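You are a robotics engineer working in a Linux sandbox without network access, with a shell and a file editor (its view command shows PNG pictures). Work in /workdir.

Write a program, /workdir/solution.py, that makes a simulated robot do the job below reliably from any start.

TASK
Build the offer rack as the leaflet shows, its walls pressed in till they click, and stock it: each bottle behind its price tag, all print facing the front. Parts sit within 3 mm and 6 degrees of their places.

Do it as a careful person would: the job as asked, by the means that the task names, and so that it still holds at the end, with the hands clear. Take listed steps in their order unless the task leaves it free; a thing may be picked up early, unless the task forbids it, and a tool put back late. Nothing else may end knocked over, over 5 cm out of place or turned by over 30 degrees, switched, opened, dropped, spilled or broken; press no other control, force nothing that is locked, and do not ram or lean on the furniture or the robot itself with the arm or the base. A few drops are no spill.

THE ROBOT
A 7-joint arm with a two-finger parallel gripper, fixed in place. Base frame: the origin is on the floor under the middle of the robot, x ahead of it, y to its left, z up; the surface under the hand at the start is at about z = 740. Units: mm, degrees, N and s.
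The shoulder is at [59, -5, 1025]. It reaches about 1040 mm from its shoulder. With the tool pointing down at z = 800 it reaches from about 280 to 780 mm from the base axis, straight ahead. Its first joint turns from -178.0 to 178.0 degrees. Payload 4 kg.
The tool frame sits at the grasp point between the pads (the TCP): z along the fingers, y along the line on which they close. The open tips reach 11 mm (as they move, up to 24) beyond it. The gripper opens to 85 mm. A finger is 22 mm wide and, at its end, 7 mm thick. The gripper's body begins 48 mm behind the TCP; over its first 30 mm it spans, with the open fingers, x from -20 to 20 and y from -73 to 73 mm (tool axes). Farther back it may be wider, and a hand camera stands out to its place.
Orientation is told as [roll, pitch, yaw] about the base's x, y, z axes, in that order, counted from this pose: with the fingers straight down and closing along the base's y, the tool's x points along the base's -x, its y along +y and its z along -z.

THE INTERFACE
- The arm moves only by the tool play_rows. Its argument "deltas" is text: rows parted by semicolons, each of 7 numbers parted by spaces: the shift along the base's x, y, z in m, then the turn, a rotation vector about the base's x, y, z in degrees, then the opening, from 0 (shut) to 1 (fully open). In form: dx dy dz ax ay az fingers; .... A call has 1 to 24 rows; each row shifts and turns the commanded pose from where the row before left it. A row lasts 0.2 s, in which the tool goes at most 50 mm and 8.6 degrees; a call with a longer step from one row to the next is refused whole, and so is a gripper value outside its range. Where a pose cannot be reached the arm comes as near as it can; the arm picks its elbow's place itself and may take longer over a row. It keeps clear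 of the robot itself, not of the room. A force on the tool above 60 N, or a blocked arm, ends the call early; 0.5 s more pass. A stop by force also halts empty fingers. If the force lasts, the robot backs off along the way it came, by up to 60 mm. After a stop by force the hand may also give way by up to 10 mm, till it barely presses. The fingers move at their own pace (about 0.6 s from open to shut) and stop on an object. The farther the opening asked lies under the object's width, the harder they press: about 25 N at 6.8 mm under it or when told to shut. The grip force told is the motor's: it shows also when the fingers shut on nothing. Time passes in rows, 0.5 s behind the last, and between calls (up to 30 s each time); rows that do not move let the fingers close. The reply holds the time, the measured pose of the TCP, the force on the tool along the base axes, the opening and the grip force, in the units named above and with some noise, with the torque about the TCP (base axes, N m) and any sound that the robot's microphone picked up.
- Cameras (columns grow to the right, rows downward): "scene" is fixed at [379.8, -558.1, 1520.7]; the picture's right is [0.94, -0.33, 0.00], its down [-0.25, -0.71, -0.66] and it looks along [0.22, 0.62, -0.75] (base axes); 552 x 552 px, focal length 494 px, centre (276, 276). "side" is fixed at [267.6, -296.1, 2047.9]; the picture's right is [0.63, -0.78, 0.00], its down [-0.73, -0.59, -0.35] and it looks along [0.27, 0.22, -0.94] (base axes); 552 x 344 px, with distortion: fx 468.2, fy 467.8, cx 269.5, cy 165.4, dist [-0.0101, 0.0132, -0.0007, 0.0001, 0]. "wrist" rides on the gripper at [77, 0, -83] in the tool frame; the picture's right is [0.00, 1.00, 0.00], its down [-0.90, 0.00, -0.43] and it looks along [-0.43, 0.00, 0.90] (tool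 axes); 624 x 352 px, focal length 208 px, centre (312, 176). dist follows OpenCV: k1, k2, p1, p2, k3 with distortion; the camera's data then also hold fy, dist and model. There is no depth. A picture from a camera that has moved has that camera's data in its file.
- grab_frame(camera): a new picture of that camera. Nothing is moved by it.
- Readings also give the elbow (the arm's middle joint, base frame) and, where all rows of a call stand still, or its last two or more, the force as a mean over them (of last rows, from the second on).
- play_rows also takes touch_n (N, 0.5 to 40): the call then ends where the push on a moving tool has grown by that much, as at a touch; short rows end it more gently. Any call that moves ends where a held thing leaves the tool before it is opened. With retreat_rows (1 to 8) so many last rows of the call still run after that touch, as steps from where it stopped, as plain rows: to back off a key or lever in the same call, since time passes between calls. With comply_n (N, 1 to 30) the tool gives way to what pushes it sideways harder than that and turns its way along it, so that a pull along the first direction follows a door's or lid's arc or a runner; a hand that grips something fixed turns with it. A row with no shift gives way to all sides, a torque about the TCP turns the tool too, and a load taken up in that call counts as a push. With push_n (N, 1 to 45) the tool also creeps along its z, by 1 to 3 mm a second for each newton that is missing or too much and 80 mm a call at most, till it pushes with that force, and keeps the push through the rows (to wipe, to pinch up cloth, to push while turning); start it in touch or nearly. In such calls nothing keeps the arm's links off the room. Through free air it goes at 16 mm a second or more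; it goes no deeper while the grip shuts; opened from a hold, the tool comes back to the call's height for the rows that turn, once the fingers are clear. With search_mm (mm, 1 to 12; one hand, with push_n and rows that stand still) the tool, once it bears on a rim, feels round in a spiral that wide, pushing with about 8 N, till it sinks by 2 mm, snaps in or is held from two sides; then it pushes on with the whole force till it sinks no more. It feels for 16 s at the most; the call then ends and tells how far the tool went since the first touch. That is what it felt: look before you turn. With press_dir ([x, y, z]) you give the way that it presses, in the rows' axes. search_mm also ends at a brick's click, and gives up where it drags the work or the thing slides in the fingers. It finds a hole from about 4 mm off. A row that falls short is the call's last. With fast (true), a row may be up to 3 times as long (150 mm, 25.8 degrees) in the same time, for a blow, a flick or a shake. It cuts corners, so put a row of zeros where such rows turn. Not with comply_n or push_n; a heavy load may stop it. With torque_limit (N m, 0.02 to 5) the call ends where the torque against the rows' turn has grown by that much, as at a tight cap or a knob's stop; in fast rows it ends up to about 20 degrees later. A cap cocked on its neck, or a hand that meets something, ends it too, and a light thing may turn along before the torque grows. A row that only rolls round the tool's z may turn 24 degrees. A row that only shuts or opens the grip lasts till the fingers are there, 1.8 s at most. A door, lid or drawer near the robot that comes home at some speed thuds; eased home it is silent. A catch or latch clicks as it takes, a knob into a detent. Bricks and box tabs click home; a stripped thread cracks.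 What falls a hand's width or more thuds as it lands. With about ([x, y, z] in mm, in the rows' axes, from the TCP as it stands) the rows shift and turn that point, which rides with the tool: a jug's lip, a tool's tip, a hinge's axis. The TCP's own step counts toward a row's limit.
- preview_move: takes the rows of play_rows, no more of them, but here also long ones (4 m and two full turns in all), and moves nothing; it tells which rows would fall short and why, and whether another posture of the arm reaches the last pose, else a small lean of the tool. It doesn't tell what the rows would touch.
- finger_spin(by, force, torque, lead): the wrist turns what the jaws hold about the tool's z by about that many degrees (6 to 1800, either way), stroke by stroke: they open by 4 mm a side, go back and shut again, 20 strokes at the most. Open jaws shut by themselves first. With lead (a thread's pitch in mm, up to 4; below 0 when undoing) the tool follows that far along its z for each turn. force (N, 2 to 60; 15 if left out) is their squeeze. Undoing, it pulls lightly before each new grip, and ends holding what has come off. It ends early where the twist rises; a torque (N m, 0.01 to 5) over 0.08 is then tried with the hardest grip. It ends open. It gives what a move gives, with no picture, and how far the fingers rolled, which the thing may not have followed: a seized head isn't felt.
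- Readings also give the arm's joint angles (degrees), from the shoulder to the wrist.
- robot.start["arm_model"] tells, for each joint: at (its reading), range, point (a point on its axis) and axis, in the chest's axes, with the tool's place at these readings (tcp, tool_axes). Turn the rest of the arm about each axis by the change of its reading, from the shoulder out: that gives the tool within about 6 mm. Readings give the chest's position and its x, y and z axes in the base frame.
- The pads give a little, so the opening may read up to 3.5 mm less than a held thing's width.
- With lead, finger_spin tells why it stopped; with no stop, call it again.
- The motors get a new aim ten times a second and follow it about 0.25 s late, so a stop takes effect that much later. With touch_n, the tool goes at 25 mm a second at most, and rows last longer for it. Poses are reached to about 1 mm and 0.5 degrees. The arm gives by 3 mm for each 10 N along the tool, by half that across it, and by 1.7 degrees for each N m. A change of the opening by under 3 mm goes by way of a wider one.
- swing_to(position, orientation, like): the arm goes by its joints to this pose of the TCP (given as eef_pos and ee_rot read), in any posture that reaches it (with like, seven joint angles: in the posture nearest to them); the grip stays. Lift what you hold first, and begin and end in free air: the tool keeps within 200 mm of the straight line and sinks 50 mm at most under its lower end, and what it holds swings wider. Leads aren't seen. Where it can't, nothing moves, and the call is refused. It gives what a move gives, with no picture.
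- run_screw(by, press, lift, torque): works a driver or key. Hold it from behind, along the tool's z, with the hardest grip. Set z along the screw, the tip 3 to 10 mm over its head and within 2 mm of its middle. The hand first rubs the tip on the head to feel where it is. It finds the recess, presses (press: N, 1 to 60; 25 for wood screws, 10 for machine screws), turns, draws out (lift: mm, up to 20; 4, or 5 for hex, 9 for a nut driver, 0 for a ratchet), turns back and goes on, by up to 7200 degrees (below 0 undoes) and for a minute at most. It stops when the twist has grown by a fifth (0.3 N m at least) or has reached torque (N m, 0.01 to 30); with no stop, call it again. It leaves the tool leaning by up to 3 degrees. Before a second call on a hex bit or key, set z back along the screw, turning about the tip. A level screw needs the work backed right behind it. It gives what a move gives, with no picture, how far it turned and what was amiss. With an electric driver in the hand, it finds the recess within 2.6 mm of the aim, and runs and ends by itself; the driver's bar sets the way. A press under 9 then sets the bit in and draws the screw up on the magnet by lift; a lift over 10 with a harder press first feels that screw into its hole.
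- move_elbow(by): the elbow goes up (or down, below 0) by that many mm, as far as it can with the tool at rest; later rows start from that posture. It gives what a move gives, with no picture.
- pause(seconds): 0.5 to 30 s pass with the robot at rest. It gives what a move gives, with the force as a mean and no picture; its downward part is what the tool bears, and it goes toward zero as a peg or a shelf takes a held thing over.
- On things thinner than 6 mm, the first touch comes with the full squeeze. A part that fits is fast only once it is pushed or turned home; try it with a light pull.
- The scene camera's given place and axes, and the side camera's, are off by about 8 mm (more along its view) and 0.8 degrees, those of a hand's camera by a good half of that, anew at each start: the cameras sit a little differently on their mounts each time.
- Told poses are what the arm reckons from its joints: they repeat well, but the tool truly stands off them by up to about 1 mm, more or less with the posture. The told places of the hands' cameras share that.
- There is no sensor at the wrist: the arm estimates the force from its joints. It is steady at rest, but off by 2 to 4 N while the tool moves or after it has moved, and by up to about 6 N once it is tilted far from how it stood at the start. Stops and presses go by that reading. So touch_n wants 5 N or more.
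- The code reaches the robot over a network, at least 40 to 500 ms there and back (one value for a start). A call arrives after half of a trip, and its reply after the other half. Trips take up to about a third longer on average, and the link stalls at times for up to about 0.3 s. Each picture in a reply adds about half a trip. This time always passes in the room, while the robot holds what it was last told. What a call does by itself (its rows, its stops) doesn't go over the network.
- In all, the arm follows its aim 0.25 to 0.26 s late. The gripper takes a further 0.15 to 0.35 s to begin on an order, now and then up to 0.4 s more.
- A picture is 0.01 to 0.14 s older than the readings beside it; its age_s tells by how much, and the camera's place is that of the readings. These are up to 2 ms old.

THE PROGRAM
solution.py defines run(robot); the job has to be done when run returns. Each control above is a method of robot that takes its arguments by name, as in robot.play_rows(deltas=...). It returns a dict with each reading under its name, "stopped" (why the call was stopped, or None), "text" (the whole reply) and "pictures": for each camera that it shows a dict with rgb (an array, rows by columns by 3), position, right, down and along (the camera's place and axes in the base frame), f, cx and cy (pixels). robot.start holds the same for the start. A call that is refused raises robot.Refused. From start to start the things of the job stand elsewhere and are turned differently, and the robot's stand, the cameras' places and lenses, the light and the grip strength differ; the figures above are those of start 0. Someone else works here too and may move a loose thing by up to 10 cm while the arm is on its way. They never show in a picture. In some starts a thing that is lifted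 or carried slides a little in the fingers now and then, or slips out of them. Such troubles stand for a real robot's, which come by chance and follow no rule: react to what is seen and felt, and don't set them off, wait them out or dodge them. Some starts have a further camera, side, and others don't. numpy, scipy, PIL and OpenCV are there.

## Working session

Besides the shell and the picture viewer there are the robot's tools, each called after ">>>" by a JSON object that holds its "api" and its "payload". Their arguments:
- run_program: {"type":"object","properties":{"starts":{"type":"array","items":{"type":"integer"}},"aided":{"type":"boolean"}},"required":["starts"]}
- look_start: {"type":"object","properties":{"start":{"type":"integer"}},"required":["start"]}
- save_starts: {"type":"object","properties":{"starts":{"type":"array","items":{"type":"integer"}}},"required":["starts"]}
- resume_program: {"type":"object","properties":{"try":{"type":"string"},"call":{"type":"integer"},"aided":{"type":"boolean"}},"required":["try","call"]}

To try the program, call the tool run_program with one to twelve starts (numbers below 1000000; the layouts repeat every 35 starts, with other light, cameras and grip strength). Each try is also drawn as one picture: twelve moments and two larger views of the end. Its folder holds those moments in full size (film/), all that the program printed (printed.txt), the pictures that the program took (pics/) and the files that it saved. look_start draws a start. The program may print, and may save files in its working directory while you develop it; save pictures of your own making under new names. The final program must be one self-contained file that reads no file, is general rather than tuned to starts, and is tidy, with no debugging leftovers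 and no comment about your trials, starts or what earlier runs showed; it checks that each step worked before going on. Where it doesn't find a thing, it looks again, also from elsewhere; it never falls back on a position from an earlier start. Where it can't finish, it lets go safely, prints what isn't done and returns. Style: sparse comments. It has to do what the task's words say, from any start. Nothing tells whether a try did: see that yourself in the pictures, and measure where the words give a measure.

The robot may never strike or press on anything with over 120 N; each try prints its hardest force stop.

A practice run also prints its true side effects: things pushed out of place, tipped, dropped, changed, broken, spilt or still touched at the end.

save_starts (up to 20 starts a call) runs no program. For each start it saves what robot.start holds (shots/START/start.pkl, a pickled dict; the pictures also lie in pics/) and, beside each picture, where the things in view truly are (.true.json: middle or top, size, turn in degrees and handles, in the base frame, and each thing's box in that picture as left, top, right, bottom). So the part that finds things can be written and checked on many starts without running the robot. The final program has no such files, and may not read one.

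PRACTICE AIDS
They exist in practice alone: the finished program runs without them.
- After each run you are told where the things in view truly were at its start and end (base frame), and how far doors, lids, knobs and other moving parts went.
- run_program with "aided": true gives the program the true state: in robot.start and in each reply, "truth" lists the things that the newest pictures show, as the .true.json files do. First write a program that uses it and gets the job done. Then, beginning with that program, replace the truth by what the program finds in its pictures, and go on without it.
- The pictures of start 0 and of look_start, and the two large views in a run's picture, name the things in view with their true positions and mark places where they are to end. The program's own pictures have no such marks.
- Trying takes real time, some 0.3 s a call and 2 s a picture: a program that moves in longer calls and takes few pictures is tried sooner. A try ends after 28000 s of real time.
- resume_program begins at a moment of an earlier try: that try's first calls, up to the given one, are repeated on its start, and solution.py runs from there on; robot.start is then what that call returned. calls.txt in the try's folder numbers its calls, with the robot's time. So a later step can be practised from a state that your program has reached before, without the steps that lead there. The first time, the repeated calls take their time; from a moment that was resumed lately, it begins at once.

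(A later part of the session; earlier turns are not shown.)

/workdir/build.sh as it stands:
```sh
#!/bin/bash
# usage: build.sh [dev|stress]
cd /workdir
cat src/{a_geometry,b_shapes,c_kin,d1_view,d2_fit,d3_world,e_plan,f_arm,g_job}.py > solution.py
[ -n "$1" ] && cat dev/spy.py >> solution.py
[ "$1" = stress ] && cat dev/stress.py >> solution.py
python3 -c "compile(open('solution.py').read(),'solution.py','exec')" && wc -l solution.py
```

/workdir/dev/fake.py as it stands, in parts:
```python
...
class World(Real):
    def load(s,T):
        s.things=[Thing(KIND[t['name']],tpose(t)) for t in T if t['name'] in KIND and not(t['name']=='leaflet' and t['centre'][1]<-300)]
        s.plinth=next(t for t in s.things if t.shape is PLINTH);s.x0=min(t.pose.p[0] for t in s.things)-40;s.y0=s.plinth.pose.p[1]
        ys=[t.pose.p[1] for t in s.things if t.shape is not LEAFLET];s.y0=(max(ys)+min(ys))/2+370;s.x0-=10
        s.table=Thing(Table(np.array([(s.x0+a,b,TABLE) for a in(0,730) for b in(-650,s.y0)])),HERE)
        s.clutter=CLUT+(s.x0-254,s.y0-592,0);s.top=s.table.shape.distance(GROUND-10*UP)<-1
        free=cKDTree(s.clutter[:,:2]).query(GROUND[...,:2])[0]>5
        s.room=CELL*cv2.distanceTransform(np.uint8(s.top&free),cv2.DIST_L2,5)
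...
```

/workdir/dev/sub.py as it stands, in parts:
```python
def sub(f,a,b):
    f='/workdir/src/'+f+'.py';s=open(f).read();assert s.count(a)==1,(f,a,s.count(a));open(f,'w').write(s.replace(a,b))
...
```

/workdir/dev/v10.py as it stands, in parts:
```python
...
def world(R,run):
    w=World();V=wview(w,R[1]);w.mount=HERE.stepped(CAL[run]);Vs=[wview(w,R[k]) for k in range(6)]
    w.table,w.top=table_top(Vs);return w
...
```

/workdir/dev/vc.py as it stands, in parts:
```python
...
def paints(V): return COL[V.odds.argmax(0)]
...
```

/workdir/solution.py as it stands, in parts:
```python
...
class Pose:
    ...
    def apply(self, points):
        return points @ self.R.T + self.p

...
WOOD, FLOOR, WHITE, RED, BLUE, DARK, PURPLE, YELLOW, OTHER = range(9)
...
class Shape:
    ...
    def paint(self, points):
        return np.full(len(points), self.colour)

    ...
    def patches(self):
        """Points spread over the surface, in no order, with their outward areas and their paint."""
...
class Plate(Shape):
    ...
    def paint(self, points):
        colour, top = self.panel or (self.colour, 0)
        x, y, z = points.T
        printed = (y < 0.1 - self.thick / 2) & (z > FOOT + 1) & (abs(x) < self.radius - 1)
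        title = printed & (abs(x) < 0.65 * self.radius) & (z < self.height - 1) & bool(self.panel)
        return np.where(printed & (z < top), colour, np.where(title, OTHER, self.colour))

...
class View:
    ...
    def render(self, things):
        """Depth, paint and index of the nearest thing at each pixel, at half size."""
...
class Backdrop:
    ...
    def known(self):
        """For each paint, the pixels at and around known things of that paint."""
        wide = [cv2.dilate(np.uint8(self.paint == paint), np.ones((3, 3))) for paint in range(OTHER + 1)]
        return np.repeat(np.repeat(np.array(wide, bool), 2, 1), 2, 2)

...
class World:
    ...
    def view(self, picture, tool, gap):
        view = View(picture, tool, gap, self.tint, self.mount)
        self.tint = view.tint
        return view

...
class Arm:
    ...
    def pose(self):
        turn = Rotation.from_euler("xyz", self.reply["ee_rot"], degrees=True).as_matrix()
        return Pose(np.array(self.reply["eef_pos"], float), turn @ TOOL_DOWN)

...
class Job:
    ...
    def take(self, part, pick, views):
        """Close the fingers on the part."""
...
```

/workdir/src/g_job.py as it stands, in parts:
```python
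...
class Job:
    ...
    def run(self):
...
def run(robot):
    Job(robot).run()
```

```bash
cd /workdir; sed -n 330,420p src/g_job.py; cat > dev/replay422.py <<'E'
import sys,json,pickle,glob,time,resource,faulthandler,importlib.util
faulthandler.enable(); faulthandler.dump_traceback_later(150,exit=True)
import numpy as np,cv2
spec=importlib.util.spec_from_file_location('sol','/workdir/solution.py');S=importlib.util.module_from_spec(spec);sys.modules['sol']=S;spec.loader.exec_module(S)
start=pickle.load(open('/workdir/shots/422/start.pkl','rb'))
pics=sorted(glob.glob('/workdir/runs/036_start422/pics/*_wrist.png'))[1:]
rss=lambda:resource.getrusage(resource.RUSAGE_SELF).ru_maxrss//1024
class Done(BaseException):pass
class R:
    class Refused(Exception):pass
    def __init__(s): s.start=start;s.state={k:v for k,v in start.items() if k!='pictures'};s.state['stopped']=None;s.k=0
    def swing_to(s,position,orientation,like):
        print('swing',np.round(position),round(time.process_time(),1),'s',rss(),'MB',flush=True)
        if s.k>=len(pics): raise Done
        s.state=dict(s.state,eef_pos=position,ee_rot=orientation);s.state['joint angles']=like;return s.state
    def play_rows(s,**k):
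        print('rows',round(time.process_time(),1),'s',rss(),'MB',flush=True);raise Done
    def grab_frame(s,camera):
        f=pics[s.k];s.k+=1;d=json.load(open(f[:-3]+'json'));d['rgb']=cv2.imread(f)[...,::-1].copy()
        tool=S.Pose(np.array(s.state['eef_pos']),S.Rotation.from_euler('xyz',s.state['ee_rot'],degrees=True).as_matrix()@S.TOOL_DOWN)
        print('frame',f[-13:],'cam off',np.round(tool.apply(np.array([[77,0,-83.]]))[0]-d['position'],1),flush=True)
        return dict(s.state,pictures={'wrist':d})
try: S.run(R())
except Done: print('reached the next move',round(time.process_time(),1),'s',rss(),'MB')
E
python3 dev/replay422.py
```

```text
    def doubtful_walls(self):
        worth_trying = self.unlatched() and self.tries[RELATCH] < TRIES
        return [wall for wall in self.world.walls if worth_trying and self.pressings[wall] < 2]

    def relatch(self, walls):
        """Press the likeliest of the doubtful walls. Where the bottles leave no room for that, take one out."""
        world = self.world
        tools = {wall: plan_press(world, wall) for wall in walls}
        wall = min(tools, key=lambda w: (self.pressings[w], not tools[w], np.linalg.norm(w.middle - self.arm.popped_at)))
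        bottles = [thing for thing in world.things if isinstance(thing.shape, Bottle) and world.over_rack(thing.middle)]
        if tools[wall]:
            self.press_home(wall, tools[wall])
        elif bottles and wall.shape is DIVIDER:
            bottle = min(bottles, key=lambda bottle: world.plinth.pose.local(bottle.middle) @ (-0.5, 1, 0))
            views = self.examine(bottle, self.arm.aim)
            bottle.place = None
            self.perform(bottle, plan_standing(world, bottle), views)
        else:
            self.pressings[wall] += 1

    def recover(self):
        """Free the hand and find everything again."""
        if self.world.things:
            self.put_away()
            self.arm.withdraw(25)
        self.survey()
        self.lost = False
        if all(thing.upright and not self.world.over_rack(thing.middle) for thing in self.world.loose):
            self.shift_plinth()

    def open_steps(self):
        return [(shape, place) for shape, place in STEPS if not self.world.part_at(place)]

    def complete(self):
        """Work through the open steps in their order, a loosened wall first; False if a step will not succeed."""
        while (walls := self.doubtful_walls()) or self.open_steps():
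            task = RELATCH if walls else self.open_steps()[0]
            self.tries[task] += 1
            if self.tries[task] > TRIES:
                return False
            try:
                if self.lost:
                    self.recover()
                elif walls:
                    self.relatch(walls)
                else:
                    self.advance(*task)
            except Exception as mishap:
                print(mishap)
                self.lost = True
        return True

    def check(self, place):
        """Look at a tag or bottle once more, and take it as loose again if it has been put out of place."""
        part = self.world.part_at(place)
        try:
            self.examine(part, self.arm.aim)
            self.accept(part, self.placings[place] + 5)
        except Exception as mishap:
            print(mishap)
            part.place, self.lost = None, True

    def run(self):
        for shape, place in STEPS:
            if self.complete() and not shape.clicks:
                self.check(place)
        self.complete()
        try:
            self.put_away()
            self.travel(survey_pose(*SURVEY[0]))
        except Exception as mishap:
            print(mishap)
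        missing = [shape.name for shape, _ in self.open_steps()] + ["a wall that has come unlatched"] * self.unlatched()
        print("Not in place: " + ", ".join(missing) if missing else "The rack is built and stocked.")


def run(robot):
    Job(robot).run()
swing [ 430.  132. 1060.] 0.6 s 84 MB
frame 002_wrist.png cam off [-0.6  1.1 -0.6]
swing [ 301.  334. 1060.] 0.7 s 126 MB
frame 004_wrist.png cam off [-1.  -0.1 -0.6]
swing [ 437. -109. 1060.] 0.8 s 135 MB
frame 007_wrist.png cam off [-0.9  0.8 -0.1]
swing [ 686.  -72. 1070.] 0.8 s 150 MB
frame 010_wrist.png cam off [-0.5  0.6 -0.2]
swing [ 656.  213. 1070.] 0.9 s 165 MB
frame 012_wrist.png cam off [-0.2 -0.1  0.2]
swing [ 513.  462. 1070.] 0.9 s 174 MB
frame 014_wrist.png cam off [-0.3  0.1  0.1]
swing [522. 262. 910.] 16.2 s 312 MB
frame 017_wrist.png cam off [-0.8  0.4 -0.1]
swing [535. 317. 910.] 16.3 s 312 MB
frame 020_wrist.png cam off [-0.6  0.6 -0.9]
swing [451. 301. 910.] 16.3 s 312 MB
frame 023_wrist.png cam off [-1.4  0.3 -0.4]
swing [473. 361. 910.] 16.4 s 312 MB
frame 025_wrist.png cam off [-0.7  0.9 -0.3]
swing [528. 436. 926.] 31.8 s 462 MB
reached the next move 31.8 s 462 MB
```

```bash
cd /workdir; cat src/d1_view.py; grep -n "lru_cache\|cached_property\|@cache" src/*.py
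```

```text
# ---------------------------------------------------------------- pictures

# Each paint's shades: share, then mean and spread of log red/green, blue/green and brightness against wood.
PALETTE = (
    (WOOD, 1.0, (0.00, 0.00, 0.00), (0.03, 0.035, 0.12)),
    (WOOD, 0.1, (0.01, -0.01, -0.35), (0.035, 0.045, 0.22)),
    (FLOOR, 1.0, (0.29, -0.37, -1.20), (0.07, 0.13, 0.28)),
    (WHITE, 0.7, (-0.19, 0.25, 0.42), (0.035, 0.045, 0.22)),
    (WHITE, 0.1, (-0.19, 0.24, -0.13), (0.04, 0.05, 0.31)),
    (WHITE, 0.2, (-0.13, 0.17, -0.03), (0.04, 0.04, 0.23)),
    (RED, 0.5, (0.33, 0.13, -0.36), (0.17, 0.07, 0.24)),
    (RED, 0.3, (0.33, -0.04, -0.92), (0.10, 0.11, 0.24)),
    (RED, 0.3, (0.85, 0.06, -0.85), (0.22, 0.13, 0.32)),
    (RED, 0.2, (0.06, 0.235, -1.00), (0.07, 0.035, 0.28)),
    (BLUE, 0.8, (-0.39, 0.33, -0.01), (0.05, 0.05, 0.28)),
    (BLUE, 0.2, (-0.30, 0.26, -0.18), (0.05, 0.05, 0.28)),
    (DARK, 0.8, (-0.19, 0.28, -0.74), (0.04, 0.05, 0.25)),
    (DARK, 0.3, (-0.10, 0.16, -0.90), (0.04, 0.06, 0.32)),
    (DARK, 0.2, (-0.16, 0.22, -1.60), (0.07, 0.08, 0.35)),
    (PURPLE, 0.5, (0.12, 0.60, -0.79), (0.06, 0.16, 0.24)),
    (PURPLE, 0.3, (-0.02, 0.52, -0.24), (0.06, 0.14, 0.30)),
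    (PURPLE, 0.3, (0.10, 0.91, -0.16), (0.06, 0.12, 0.16)),
    (PURPLE, 0.1, (-0.14, 0.54, -0.90), (0.05, 0.08, 0.25)),
    (YELLOW, 0.3, (-0.08, -0.47, -0.24), (0.05, 0.23, 0.24)),
    (YELLOW, 0.8, (0.00, -0.95, -0.70), (0.06, 0.33, 0.24)),
)
# Further shades for level faces that are seen from straight above, and how narrow their glare is.
GLARING = (((WOOD, 2.0, (-0.05, 0.08, 0.06), (0.04, 0.05, 0.15)), 1.0),
           ((DARK, 2.0, (-0.13, 0.17, -0.12), (0.04, 0.05, 0.17)), 0.3))


def log_colour(rgb):
    red, green, blue = np.log(cv2.GaussianBlur(rgb.astype(np.float32), (0, 0), 0.7) + 10).transpose(2, 0, 1)
    return np.dstack([red - green, blue - green, (red + green + blue) / 3])


def wood_colour(colour, usable, tint):
    """The colour that the table's wood has, or would have, at each pixel."""
    small = colour[::8, ::8]
    lit = usable * np.clip((small[..., 2] - 3.7) / 0.5, 0, 1)
    around = wood = usual = np.r_[tint, 4.8]
    for _ in range(4):
        weight = lit * np.exp(-(((small - around)[..., :2] / (0.04, 0.05)) ** 2).sum(2) / 2)
        wood = (np.tensordot(weight, small, 2) + 20 * usual) / (weight.sum() + 20)
        near = cv2.GaussianBlur(np.dstack([small * weight[..., None], weight]), (0, 0), 4)
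        around = (near[..., :3] + 0.03 * wood) / (near[..., 3:] + 0.03)
    return cv2.resize(around.astype(np.float32), colour.shape[1::-1])


def paint_odds(colour, glare):
    """How likely each pixel is to show each paint."""
    odds = np.zeros((OTHER + 1, *glare.shape), np.float32)
    odds[OTHER] = 0.3
    channels = np.ascontiguousarray(colour.transpose(2, 0, 1))
    for (paint, share, mean, spread), narrow in (*product(PALETTE, [0]), *GLARING):
        off = sum(((channel - m) / s) ** 2 for channel, m, s in zip(channels, mean, spread))
        density = np.exp(-np.minimum(off, 60) / 2) * np.float32(share / np.prod(spread))
        odds[paint] += density * glare ** narrow if narrow else density
    return odds / odds.sum(0)


class View:
    """One picture of the wrist camera."""

    def __init__(self, picture, tool, gap, tint, mount):
        self.rgb, self.tool, self.gap = np.asarray(picture["rgb"])[..., :3], tool, gap
        u, _, vt = np.linalg.svd(np.array([picture["right"], picture["down"], picture["along"]]).T)
        self.told = Pose(np.array(picture["position"], float), u @ vt)
        self.focal, self.centre = picture["f"], np.array([picture["cx"], picture["cy"]]) - 0.5
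        self.size = np.array(self.rgb.shape[1::-1])
        grid = np.mgrid[0.5:self.size[1]:2, 0.5:self.size[0]:2][::-1].transpose(1, 2, 0)
        self.rays = np.dstack([(grid - self.centre) / self.focal, np.ones(grid.shape[:2])])
        self.remount(mount)
        colour, rays = log_colour(self.rgb), unit(self.rays @ self.told.R.T)
        glare = np.exp(-(rays[..., :2] ** 2).sum(2) / 0.04)
        usable = (self.open[::2, ::2] * (rays[..., 2] < -0.2) * (1 - glare) ** 2)[::4, ::4]
        if tint is None:
            ground = (self.told.p + rays * (TABLE - self.told.p[2]) / np.minimum(rays[..., 2:], -0.1))[::4, ::4]
            middle = np.hypot(*(ground[..., :2] - (520, 120)).transpose(2, 0, 1)) < 230
            tint = np.median(colour[::8, ::8][middle & (usable > 0.5)], 0)[:2]
        self.tint = tint
        self.odds = paint_odds(colour - wood_colour(colour, usable, tint), cv2.resize(glare, self.size))
        self.channels = self.rgb.astype(np.float32)

    def remount(self, mount):
        """Take this as the camera's true pose against its told one (None: not yet known)."""
        self.camera = self.told @ (mount or HERE)
        self.layers = {}
        slack = 1.0 if mount else 4.0
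        hand = np.zeros(self.rgb.shape[:2], np.uint8)
        for (low, high), side in product(hand_boxes(self.gap)[:5], (1, -1)):
            corners = np.array(list(product(*zip(low - slack, high + slack)))) * (1, side, 1)
            pixels, _ = self.project(self.tool.apply(corners))
            cv2.fillConvexPoly(hand, cv2.convexHull(pixels.round().astype(np.int32)), 1)
        self.open = np.pad(hand[1:-1, 1:-1] == 0, 1)

    def project(self, points, camera=None):
        seen = (camera or self.camera).local(points)
        return seen[..., :2] / np.maximum(seen[..., 2:], 5) * self.focal + self.centre, seen[..., 2]

    def index(self, pixels, depth):
        """Row and column of each pixel, and whether it is in the picture and clear of the hand."""
        column, row = (np.clip(pixels[..., k] + 0.5, 0, self.size[k] - 1).astype(int) for k in (0, 1))
        return row, column, self.open[row, column] & (depth > 20)

    def sample(self, image, pixels):
        where = pixels.reshape(len(pixels), -1, 2).astype(np.float32)
        values = cv2.remap(image, where, None, cv2.INTER_LINEAR, borderMode=cv2.BORDER_REPLICATE)
        return values.reshape(pixels.shape[:-1] + image.shape[2:])

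    def layer(self, shape, pose):
        """The window that a thing covers, with its depth and paint there, at half size."""
        if (shape, pose) not in self.layers:
            pixels, ahead = self.project(pose.apply(shape.corners))
            low, high = (np.clip(corner / 2, 0, self.size // 2).astype(int) for corner in (pixels.min(0), pixels.max(0) + 2))
            window = slice(low[1], high[1] * (ahead.max() > 0)), slice(low[0], high[0])
            eye = pose.inverse() @ self.camera
            rays = self.rays[window].reshape(-1, 3) @ eye.R.T
            depth = np.min([solid.hit(eye.p, rays) for solid in shape.solids], 0)
            paint = shape.paint(eye.p + np.minimum(depth, 1e4)[:, None] * rays)
            size = self.rays[window].shape[:2]
            self.layers[shape, pose] = window, depth.reshape(size), paint.reshape(size)
        return self.layers[shape, pose]

    def render(self, things):
        """Depth, paint and index of the nearest thing at each pixel, at half size."""
        depth = np.full(self.rays.shape[:2], np.inf, np.float32)
        paint, owner = np.full((2, *depth.shape), -1, np.int8)
        for k, thing in enumerate(things):
            window, own_depth, own_paint = self.layer(thing.shape, thing.pose)
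            nearer = own_depth < depth[window]
            depth[window][nearer], paint[window][nearer], owner[window][nearer] = own_depth[nearer], own_paint[nearer], k
        return depth, paint, owner
src/a_geometry.py:4:from functools import cached_property, lru_cache, partial, reduce
src/b_shapes.py:34:    @cached_property
src/b_shapes.py:38:    @cached_property
src/b_shapes.py:51:    @cached_property
src/b_shapes.py:55:    @cached_property
src/b_shapes.py:292:@lru_cache(maxsize=None)
src/c_kin.py:22:@lru_cache(maxsize=256)
src/d2_fit.py:16:    @cached_property
src/d2_fit.py:22:    @cached_property
src/d2_fit.py:28:    @cached_property
src/d2_fit.py:33:    @cached_property
```

```bash
cd /workdir; sed -e 's/^try: S.run(R())/import threading,traceback\nmain=threading.get_ident()\ndef cur(): return int(open("\/proc\/self\/statm").read().split()[1])*4\/\/1024\ndef watch():\n    last=0;t=0\n    while True:\n        time.sleep(0.01);m=cur()\n        if abs(m-last)>25:\n            last=m;print(m,"MB",[f"{f.name}:{f.lineno}" for f in traceback.extract_stack(sys._current_frames()[main]) if "solution" in f.filename][4:],flush=True)\nthreading.Thread(target=watch,daemon=True).start()\ntry: S.run(R())/' dev/replay422.py > dev/replay422m.py; python3 dev/replay422m.py | cut -c1-200 | grep -v "^frame" | head -70
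```

```text
swing [ 430.  132. 1060.] 0.5 s 85 MB
86 MB ['survey:2230', 'views_from:2225', 'look:2214']
118 MB ['survey:2230', 'views_from:2225', 'look:2216', 'view:1120', '__init__:628', 'paint_odds:602', '<genexpr>:602']
swing [ 301.  334. 1060.] 0.6 s 127 MB
swing [ 437. -109. 1060.] 0.6 s 136 MB
149 MB ['survey:2230', 'views_from:2225', 'look:2216', 'view:1120', '__init__:628', 'paint_odds:605']
swing [ 686.  -72. 1070.] 0.7 s 151 MB
swing [ 656.  213. 1070.] 0.7 s 166 MB
swing [ 513.  462. 1070.] 0.8 s 174 MB
175 MB ['survey:2230', 'views_from:2225', 'look:2214']
208 MB ['survey:2231', 'find_all:1222', 'find_plinth:1191', 'find:1145', 'sightings:992', 'project:645']
253 MB ['survey:2231', 'find_all:1222', 'find_plinth:1191', 'find:1148', 'best_fit:1160', 'search:777', '<genexpr>:777', 'score:738', 'gain:710']
285 MB ['survey:2231', 'find_all:1222', 'find_plinth:1191', 'find:1148', 'best_fit:1160', 'search:777', '<genexpr>:777', 'score:738', 'gain:710']
208 MB ['survey:2231', 'find_all:1222', 'find_plinth:1191', 'find:1141', 'backdrops:1095', '__init__:693', 'render:678']
254 MB ['survey:2231', 'find_all:1222', 'find_plinth:1191', 'find:1148', 'best_fit:1160', 'search:777', '<genexpr>:777', 'score:738', 'gain:710', 'telling:717']
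285 MB ['survey:2231', 'find_all:1222', 'find_plinth:1191', 'find:1148', 'best_fit:1160', 'search:777', '<genexpr>:777', 'score:738', 'gain:710']
196 MB ['survey:2231', 'find_all:1222', 'find_plinth:1197', 'refine:881', '__init__:693', 'render:678']
224 MB ['survey:2231', 'find_all:1231', 'find:1145', 'sightings:995']
253 MB ['survey:2231', 'find_all:1231', 'find:1148', 'best_fit:1160', 'search:777', '<genexpr>:777', 'score:738', 'gain:710']
290 MB ['survey:2231', 'find_all:1231', 'find:1148', 'best_fit:1160', 'search:777', '<genexpr>:777', 'score:738', 'gain:710']
196 MB ['survey:2231', 'find_all:1231', 'find:1141', 'backdrops:1095', '__init__:693', 'render:678']
224 MB ['survey:2231', 'find_all:1231', 'find:1145', 'sightings:992', 'project:644', 'local:64']
254 MB ['survey:2231', 'find_all:1231', 'find:1148', 'best_fit:1160', 'search:777', '<genexpr>:777', 'score:738', 'gain:710', 'telling:717']
292 MB ['survey:2231', 'find_all:1231', 'find:1148', 'best_fit:1160', 'search:777', '<genexpr>:777', 'score:738', 'gain:710']
196 MB ['survey:2231', 'find_all:1233', 'calibrate:1256', '__init__:693', 'render:678']
245 MB ['survey:2231', 'find_all:1234', 'track_rack:1280', '<genexpr>:1280', 'tally:746', 'telling:717']
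196 MB ['survey:2231', 'find_all:1237', 'find_parts:1213', 'find:1145', 'sightings:992', 'project:644', 'local:64']
246 MB ['survey:2231', 'find_all:1237', 'find_parts:1213', 'find:1148', 'best_fit:1160', 'search:777', '<genexpr>:777', 'score:738', 'gain:710']
284 MB ['survey:2231', 'find_all:1237', 'find_parts:1213', 'find:1148', 'best_fit:1160', 'search:777', '<genexpr>:777', 'score:738', 'gain:710']
196 MB ['survey:2231', 'find_all:1237', 'find_parts:1213', 'find:1141', 'backdrops:1095', '__init__:693', 'render:676', 'layer:666']
223 MB ['survey:2231', 'find_all:1237', 'find_parts:1213', 'find:1148', 'best_fit:1160', 'search:777', '<genexpr>:777', 'score:738', 'gain:710']
261 MB ['survey:2231', 'find_all:1237', 'find_parts:1213', 'find:1148', 'best_fit:1160', 'search:777', '<genexpr>:777', 'score:737', 'weigh:726']
300 MB ['survey:2231', 'find_all:1237', 'find_parts:1213', 'find:1148', 'best_fit:1160', 'search:777', '<genexpr>:777', 'score:738', 'gain:710']
196 MB ['survey:2231', 'find_all:1237', 'find_parts:1213', 'find:1141', 'backdrops:1095', '__init__:693', 'render:676', 'layer:665', 'hit:125']
224 MB ['survey:2231', 'find_all:1237', 'find_parts:1213', 'find:1148', 'best_fit:1160', 'search:777', '<genexpr>:777', 'score:738', 'gain:710']
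256 MB ['survey:2231', 'find_all:1237', 'find_parts:1213', 'find:1148', 'best_fit:1160', 'search:777', '<genexpr>:777', 'score:738', 'gain:710']
292 MB ['survey:2231', 'find_all:1237', 'find_parts:1213', 'find:1148', 'best_fit:1160', 'search:777', '<genexpr>:777', 'score:738', 'gain:710']
196 MB ['survey:2231', 'find_all:1237', 'find_parts:1213', 'around_plinth:1137']
256 MB ['survey:2231', 'find_all:1237', 'find_parts:1213', 'find:1148', 'best_fit:1160', 'search:777', '<genexpr>:777', 'score:738', 'gain:710']
297 MB ['survey:2231', 'find_all:1237', 'find_parts:1213', 'find:1148', 'best_fit:1160', 'search:783']
196 MB ['survey:2231', 'find_all:1237', 'find_parts:1213', 'find:1145', 'sightings:986']
248 MB ['survey:2231', 'find_all:1237', 'find_parts:1213', 'find:1148', 'best_fit:1160', 'search:777', '<genexpr>:777', 'score:738', 'gain:710']
286 MB ['survey:2231', 'find_all:1237', 'find_parts:1213', 'find:1148', 'best_fit:1160', 'search:777', '<genexpr>:777', 'score:738', 'gain:710']
196 MB ['survey:2231', 'find_all:1237', 'find_parts:1213', 'around_plinth:1137']
226 MB ['survey:2231', 'find_all:1237', 'find_parts:1213', 'find:1148', 'best_fit:1160', 'search:777', '<genexpr>:777', 'score:738', 'gain:710']
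263 MB ['survey:2231', 'find_all:1237', 'find_parts:1213', 'find:1148', 'best_fit:1160', 'search:777', '<genexpr>:777', 'score:737', 'weigh:724']
290 MB ['survey:2231', 'find_all:1237', 'find_parts:1213', 'find:1148', 'best_fit:1160', 'search:777', '<genexpr>:777', 'score:738', 'gain:710']
196 MB ['survey:2231', 'find_all:1237', 'find_parts:1213', 'around_plinth:1137']
236 MB ['survey:2231', 'find_all:1237', 'find_parts:1213', 'find:1148', 'best_fit:1160', 'search:777', '<genexpr>:777', 'score:738', 'gain:710']
271 MB ['survey:2231', 'find_all:1237', 'find_parts:1213', 'find:1148', 'best_fit:1160', 'search:777', '<genexpr>:777', 'score:738', 'gain:710']
297 MB ['survey:2231', 'find_all:1237', 'find_parts:1213', 'find:1148', 'best_fit:1160', 'search:777', '<genexpr>:777', 'score:738']
196 MB ['survey:2231', 'find_all:1237', 'find_parts:1213', 'find:1145', 'sightings:990', 'known:704']
226 MB ['survey:2231', 'find_all:1237', 'find_parts:1213', 'find:1148', 'best_fit:1160', 'search:777', '<genexpr>:777', 'score:738', 'gain:710']
272 MB ['survey:2231', 'find_all:1237', 'find_parts:1213', 'find:1148', 'best_fit:1160', 'search:777', '<genexpr>:777', 'score:738', 'gain:710']
300 MB ['survey:2231', 'find_all:1237', 'find_parts:1213', 'find:1148', 'best_fit:1160', 'search:777', '<genexpr>:777', 'score:738', 'gain:710']
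196 MB ['survey:2231', 'find_all:1237', 'find_parts:1213', 'find:1141', 'backdrops:1095', '__init__:693', 'render:678']
232 MB ['survey:2231', 'find_all:1237', 'find_parts:1213', 'find:1148', 'best_fit:1160', 'search:777', '<genexpr>:777', 'score:738', 'gain:710', 'telling:717']
274 MB ['survey:2231', 'find_all:1237', 'find_parts:1213', 'find:1148', 'best_fit:1160', 'search:777', '<genexpr>:777', 'score:738', 'gain:710']
217 MB ['survey:2231', 'find_all:1237', 'find_parts:1213', 'around_plinth:1137']
249 MB ['survey:2231', 'find_all:1237', 'find_parts:1213', 'find:1148', 'best_fit:1160', 'search:777', '<genexpr>:777', 'score:737', 'weigh:733', 'sight:699']
287 MB ['survey:2231', 'find_all:1237', 'find_parts:1213', 'find:1148', 'best_fit:1160', 'search:777', '<genexpr>:777', 'score:738', 'gain:710']
219 MB ['survey:2231', 'find_all:1237', 'find_parts:1213', 'find:1145', 'sightings:992', 'project:645']
250 MB ['survey:2231', 'find_all:1237', 'find_parts:1213', 'find:1148', 'best_fit:1160', 'search:777', '<genexpr>:777', 'score:738', 'gain:710']
295 MB ['survey:2231', 'find_all:1237', 'find_parts:1213', 'find:1148', 'best_fit:1160', 'search:777', '<genexpr>:777', 'score:738', 'gain:710']
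219 MB ['survey:2231', 'find_all:1238', 'track_rack:1275', 'refine:881', '__init__:807', 'index:650']
swing [522. 262. 910.] 16.7 s 312 MB
swing [535. 317. 910.] 16.8 s 312 MB
swing [451. 301. 910.] 16.8 s 312 MB
swing [473. 361. 910.] 16.9 s 312 MB
254 MB ['survey:2237', 'calibrate:1256', '__init__:693', 'render:678']Exception in thread Thread-1 (watch):
Traceback (most recent call last):
  File "/workdir/dev/replay422m.py", line 31, in watch
    last=m;print(m,"MB",[f"{f.name}:{f.lineno}" for f in traceback.extract_stack(sys._current_frames()[main]) if "solution" in f.filename][4:],flush=True)
           ~~~~~^^^^^^^^^^^^^^^^^^^^^^^^^^^^^^^^^^^^^^^^^^^^^^^^^^^^^^^^^^^^^^^^^^^^^^^^^^^^^^^^^^^^^^^^^^^^^^^^^^^^^^^^^^^^^^^^^^^^^^^^^^^^^^^^^^^^^^^^^^
BrokenPipeError: [Errno 32] Broken pipe
Exception ignored on flushing sys.stdout:
BrokenPipeError: [Errno 32] Broken pipe
```

```bash
cd /workdir; sed -n 1,125p src/d2_fit.py; grep -n "def sightings" -A22 src/d2_fit.py src/d3_world.py
```

```text
# ---------------------------------------------------------------- fitting shapes to pictures

SHIFT_AND_TURN = np.array([1, 1, 1, 1.5, 1.5, 1.5])
RANDOM = np.random.default_rng(0)


class Backdrop:
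    """A view together with what the known things already account for in it."""

    def __init__(self, view, known):
        self.view = view
        self.depth, self.paint, _ = view.render(known)

    @cached_property
    def sight(self):
        """How deep the view is clear at each pixel."""
        depth = cv2.resize(self.depth, self.view.size, interpolation=cv2.INTER_NEAREST)
        return (depth * np.where(self.view.open, 1, -1)).ravel() + 3

    @cached_property
    def known(self):
        """For each paint, the pixels at and around known things of that paint."""
        wide = [cv2.dilate(np.uint8(self.paint == paint), np.ones((3, 3))) for paint in range(OTHER + 1)]
        return np.repeat(np.repeat(np.array(wide, bool), 2, 1), 2, 2)

    @cached_property
    def gain(self):
        """What each pixel says for a new thing of each paint."""
        return np.minimum(self.view.odds - 0.35 * self.telling, np.float32(1) - self.known * np.float32(0.95)).ravel()

    @cached_property
    def telling(self):
        """For each paint, how far each pixel can speak against it: shade between things and glare on grey do not."""
        odds, behind = self.view.odds, np.repeat(np.repeat(self.paint, 2, 0), 2, 1)
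        telling = np.repeat(1 - odds[DARK:DARK + 1] * (behind > WOOD), len(odds), 0)
        telling[WHITE], telling[DARK] = 1 - odds[DARK], 1 - odds[WHITE] * (behind == WOOD)
        return telling

    def weigh(self, patches, p, R):
        """For each pose and patch: the area in sight, as large as it looks, and the pixel's number."""
        view, (points, areas, _) = self.view, patches
        lens = np.r_[np.c_[view.focal * np.eye(2), view.centre + 0.5], [UP]] @ view.camera.R.T
        to_picture = np.concatenate([lens @ R, ((p - view.camera.p) @ lens.T)[..., None]], 2).astype(np.float32)
        column, row, depth = to_picture.transpose(1, 0, 2) @ np.c_[points, np.ones(len(points))].T.astype(np.float32)
        eye = np.einsum("pi,pij->pj", view.camera.p - p, R)
        distance = np.linalg.norm(eye - points.mean(0), axis=1)[:, None]
        eye = np.c_[eye, -np.ones(len(p))] / distance * (distance.mean() / distance) ** 2
        facing = eye.astype(np.float32) @ np.c_[areas, dot(areas, points)].T.astype(np.float32)
        depth = np.maximum(depth, 0.1)
        column, row = (np.clip(a / depth, 0, size - 1).astype(np.int32) for a, size in zip((column, row), view.size.tolist()))
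        pixel = row * int(view.size[0]) + column
        return np.maximum(facing, 0) * (self.sight.take(pixel) > depth), pixel

    def score(self, patches, p, R):
        """The area that shows the right paint, less that which shows another."""
        area, pixel = self.weigh(patches, p, R)
        return np.einsum("ps,ps->p", area, self.gain.take(pixel + (patches[2] * len(self.sight)).astype(np.int32)))

    def tally(self, thing):
        """The thing's area in sight against another paint, and how much of that shows its own, and bare wood."""
        patches, view = thing.shape.patches, self.view
        area, pixel = (a[0] for a in self.weigh(patches, thing.pose.p[None], thing.pose.R[None]))
        row, column = np.divmod(pixel, view.size[0])
        own = patches[2], row, column
        return np.array([self.telling[own], view.odds[own], view.odds[WOOD, row, column]]) @ (area * ~self.known[own])


class Grain:
    """Scores poses by how their outline runs along crisp edges of a view, which shade lacks and glare spares."""

    def __init__(self, backdrop, shape):
        self.backdrop, self.edges = backdrop, RANDOM.permutation(shape.edges, 1)
        image = np.log(cv2.GaussianBlur(backdrop.view.channels, (0, 0), 0.9) + 10)
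        grain = ((cv2.Sobel(image, -1, 1, 0) + 1j * cv2.Sobel(image, -1, 0, 1)) ** 2).mean(2)
        known = cv2.morphologyEx(np.uint8(backdrop.paint + 1), cv2.MORPH_GRADIENT, np.ones((3, 3))) > 0
        grain *= backdrop.view.open * ~np.repeat(np.repeat(known, 2, 0), 2, 1) / (abs(grain) + 0.1)
        self.grain = gaussian_filter(grain, 2.5).ravel()

    def score(self, patches, p, R):
        view, (points, along, a, b) = self.backdrop.view, self.edges[:, :len(patches[0])]
        (pixels, depth), (further, _) = (view.project(x @ R.swapaxes(1, 2) + p[:, None]) for x in (points, points + along))
        eye = np.einsum("pi,pij->pj", view.camera.p - p, R)
        row, column, _ = view.index(pixels, depth)
        pixel, tangent = row * view.size[0] + column, (further - pixels) @ (1, -1j) * depth / view.focal
        rim = ((eye @ a.T - dot(a, points)) * (eye @ b.T - dot(b, points)) < 0) & (self.backdrop.sight[pixel] > depth)
        agreement = -(self.grain[pixel] * tangent ** 2).real / np.maximum(abs(tangent), 0.2)
        return 75 * len(patches[0]) * (agreement * rim).mean(1)


def search(patches, backdrops, poses, freedom, spreads, middle, axes=np.eye(3)):
    """Improve on the best of the poses by ever smaller random steps about their point `middle`."""
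    p, R = poses.p.reshape(-1, 3), poses.R.reshape(-1, 3, 3)
    for k, spread in enumerate((*spreads, 0)):
        share = 70 if len(p) > 400 else 200 if spread else len(patches[0])
        few = [part[:share] for part in patches]
        scores = sum(backdrop.score(few, p, R) for backdrop in backdrops) * len(patches[0]) / len(few[0])
        order = np.argsort(-scores)
        if not spread:
            return scores[order[0]], Pose(p[order[0]], R[order[0]])
        kept = order[:max(3, 16 >> k)]
        pick = np.resize(kept, 200 if freedom.all() else 110)
        steps = RANDOM.normal(size=(len(pick), 6)) * spread * freedom * SHIFT_AND_TURN @ np.kron(np.eye(2), axes.T)
        steps[:len(kept)] = 0
        turned = Rotation.from_rotvec(steps[:, 3:], degrees=True).as_matrix() @ R[pick]
        p, R = p[pick] + steps[:, :3] + (R[pick] - turned) @ middle, turned


class Outline:
    """The edges of a thing that a view can show, with their pixels and outward normals."""

    def __init__(self, backdrop, thing):
        view, shape, pose = backdrop.view, thing.shape, thing.pose
        points, along, a, b = shape.edges
        eye = pose.inverse() @ view.camera
        to_eye = unit(eye.p - points)
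        face_a, face_b = dot(a, to_eye), dot(b, to_eye)
        rim = face_a * face_b < 0
        crease = (np.minimum(face_a, face_b) > 0.12) & (abs(dot(a, b) - 0.85) > 0.149) & shape.creases_show
        pixels, depth = view.project(pose.apply(points))
        tangent = view.project(pose.apply(points + along))[0] - pixels
        normal = unit(tangent)[:, ::-1] * (1, -1)
        outward = view.project(pose.apply(points + unit(a + b)))[0] - pixels
        normal *= np.where(dot(normal, outward) < 0, -1, 1)[:, None]
src/d3_world.py:29:def sightings(shape, backdrops, table, limit):
src/d3_world.py-30-    """Points over the table where several views show the shape's colour and nothing known has it."""
src/d3_world.py-31-    heights = np.array([5, 17, 30, 45, 62, 82, 104, 150.0])
src/d3_world.py-32-    points = GROUND[table] + heights[:, None, None] * UP
src/d3_world.py-33-    votes, seen = np.zeros((2, *points.shape[:2]))
src/d3_world.py-34-    for backdrop in backdrops:
src/d3_world.py-35-        view = backdrop.view
src/d3_world.py-36-        known = backdrop.known[shape.colour]
src/d3_world.py-37-        colour = view.odds[shape.colour] * ~known
src/d3_world.py-38-        pixels, depth = view.project(points)
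src/d3_world.py-39-        row, column, clear = view.index(pixels, depth)
src/d3_world.py-40-        clear &= (backdrop.depth[row // 2, column // 2] > depth - 3) & ~known[row, column]
src/d3_world.py-41-        votes += clear * cv2.dilate(colour, np.ones((5, 5)))[row, column]
src/d3_world.py-42-        seen += clear
src/d3_world.py-43-    votes /= seen + 1.5
src/d3_world.py-44-    best, level = np.zeros((2, *table.shape))
src/d3_world.py-45-    best[table], level[table] = votes.max(0), heights[votes.argmax(0)]
src/d3_world.py-46-    own, wide = (cv2.GaussianBlur(best, (0, 0), shape.radius / CELL * share) for share in (0.25, 1.0))
src/d3_world.py-47-    best = (best > 0.42) * (1 + best + own - wide)
src/d3_world.py-48-    while best.any() and limit:
src/d3_world.py-49-        cell = np.unravel_index(best.argmax(), best.shape)
src/d3_world.py-50-        yield GROUND[cell] + level[cell] * UP
src/d3_world.py-51-        best[np.linalg.norm(GROUND - GROUND[cell], axis=2) < 0.55 * shape.radius + 12] = 0
```

```bash
cd /workdir; grep -n "\.telling\|\.gain\b\|\.gains" src/*.py; cat dev/sub.py; cp -r src dev/src_036
python3 - <<'E'
exec(open('/workdir/dev/sub.py').read())
sub('d2_fit','''        self.view = view
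        self.depth, self.paint, _ = view.render(known)
''','''        self.view, self.gains = view, {}
        self.depth, self.paint, _ = view.render(known)
''')
sub('d2_fit','''    @cached_property
    def gain(self):
        """What each pixel says for a new thing of each paint."""
        return np.minimum(self.view.odds - 0.35 * self.telling, np.float32(1) - self.known * np.float32(0.95)).ravel()

    @cached_property
    def telling(self):
        """For each paint, how far each pixel can speak against it: shade between things and glare on grey do not."""
        odds, behind = self.view.odds, np.repeat(np.repeat(self.paint, 2, 0), 2, 1)
        telling = np.repeat(1 - odds[DARK:DARK + 1] * (behind > WOOD), len(odds), 0)
        telling[WHITE], telling[DARK] = 1 - odds[DARK], 1 - odds[WHITE] * (behind == WOOD)
        return telling
''','''    def gain(self, paints):
        """What each pixel says for a new thing of each of these paints."""
        if paints not in self.gains:
            gains = [self.view.odds[paint] - 0.35 * self.telling(paint) for paint in paints]
            self.gains[paints] = np.minimum(gains, 1 - self.known[list(paints)] * np.float32(0.95)).ravel()
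        return self.gains[paints]

    def telling(self, paint):
        """How far each pixel can speak against a paint: shade between things and glare on grey do not."""
        odds, behind = self.view.odds, np.repeat(np.repeat(self.paint, 2, 0), 2, 1)
        if paint == DARK:
            return 1 - odds[WHITE] * (behind == WOOD)
        return 1 - odds[DARK] * (paint == WHITE or behind > WOOD)
''')
sub('d2_fit','''        return np.einsum("ps,ps->p", area, self.gain.take(pixel + (patches[2] * len(self.sight)).astype(np.int32)))
''','''        paints, which = np.unique(patches[2], return_inverse=True)
        return np.einsum("ps,ps->p", area, self.gain(tuple(paints)).take(pixel + (which * len(self.sight)).astype(np.int32)))
''')
sub('d2_fit','''        return np.array([self.telling[own], view.odds[own], view.odds[WOOD, row, column]]) @ (area * ~self.known[own])
''','''        telling = sum((patches[2] == paint) * self.telling(paint)[row, column] for paint in np.unique(patches[2]))
        return np.array([telling, view.odds[own], view.odds[WOOD, row, column]]) @ (area * ~self.known[own])
''')
E
./build.sh; diff solution.py dev/clean_036.py | wc -l
sed -e "s#'/workdir/solution.py'#sys.argv[1]#" -e 's/^try: S.run(R())/J=S.Job(R())\ntry: J.run()/' dev/replay422.py > dev/replay422c.py; cat >> dev/replay422c.py <<'E'
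for t in J.world.things: print('THING',t.shape.name,repr(t.pose.p.tolist()),repr(float(t.pose.yaw)))
E
(python3 dev/replay422c.py dev/clean_036.py > /tmp/old.txt 2>&1 & python3 dev/replay422c.py solution.py > /tmp/new.txt 2>&1; wait); grep -h reached /tmp/old.txt /tmp/new.txt; diff <(grep THING /tmp/old.txt) <(grep THING /tmp/new.txt) && echo identical; tail -16 /tmp/new.txt
```

```text
src/d2_fit.py:31:        return np.minimum(self.view.odds - 0.35 * self.telling, np.float32(1) - self.known * np.float32(0.95)).ravel()
src/d2_fit.py:59:        return np.einsum("ps,ps->p", area, self.gain.take(pixel + (patches[2] * len(self.sight)).astype(np.int32)))
src/d2_fit.py:67:        return np.array([self.telling[own], view.odds[own], view.odds[WOOD, row, column]]) @ (area * ~self.known[own])
def sub(f,a,b):
    f='/workdir/src/'+f+'.py';s=open(f).read();assert s.count(a)==1,(f,a,s.count(a));open(f,'w').write(s.replace(a,b))
def between(f,a,z,b):
    """Replace from the start of a up to the start of z."""
    f='/workdir/src/'+f+'.py';s=open(f).read();assert s.count(a)==1,(f,a,s.count(a));i=s.index(a);j=s.index(z,i+1) if z else len(s);open(f,'w').write(s[:i]+b+s[j:])
2584 solution.py
41
reached the next move 32.2 s 461 MB
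reached the next move 32.2 s 319 MB
identical
swing [528. 436. 926.] 32.2 s 319 MB
reached the next move 32.2 s 319 MB
THING plinth [536.6014878949859, 330.2106859645412, 740.0] 77.92464172246142
THING leaflet [798.3116171825441, 301.71684894839353, 739.9999999999999] -76.26673627062334
THING leaflet [826.1874593146161, -392.86915710498204, 740.0] -90.11452523142508
THING header board [660.0944961974241, 542.2259522512364, 740.0] -63.040732685270434
THING lutein bottle [626.3559829082301, 176.55156639783954, 740.0] -87.88092421700121
THING lutein bottle [503.9364521994495, 87.92945344875324, 740.0] 48.5901378855206
THING iron bottle [633.0732123352436, 56.153833900735535, 739.9999999999997] -95.89751675919968
THING iron bottle [518.579822237641, 182.87676690463095, 740.0] -8.881767483402648
THING front fence [467.51314908599386, 658.9729232705251, 740.0] -165.04459149426577
THING divider [481.06116380746545, 508.44581332372786, 740.0] 9.775648014427441
THING divider [476.41125113502017, 603.4368591679209, 739.9999999999999] -173.3756882926893
THING divider [507.1316341709758, 552.478709186334, 740.0] 173.0643221243129
THING lutein price tag [454.43681365906764, 167.86449667133112, 740.0] -60.90985524581291
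THING iron price tag [381.27785444185366, 151.87831412539657, 740.0] -85.65562200784794
```

```bash
cd /workdir; cp solution.py dev/clean_037.py; md5sum solution.py; python3 -m pyflakes solution.py 2>/dev/null | head; (setsid nohup sh -c 'for i in $(seq 1 1600); do echo "$(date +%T) $(free -m | awk "/Mem/{print \$3, \$7}") $(ps -eo rss,comm | awk "/python/{n++; if(\$1>m)m=\$1} END{print n, int(m/1024)}")"; sleep 2; done' > /tmp/mem.log 2>&1 &) ; sleep 3; cat /tmp/mem.log
```

```text
d8c32c6cc8fe1145f063899c1ab86d35  solution.py
bash: line 436: setsid: command not found
```

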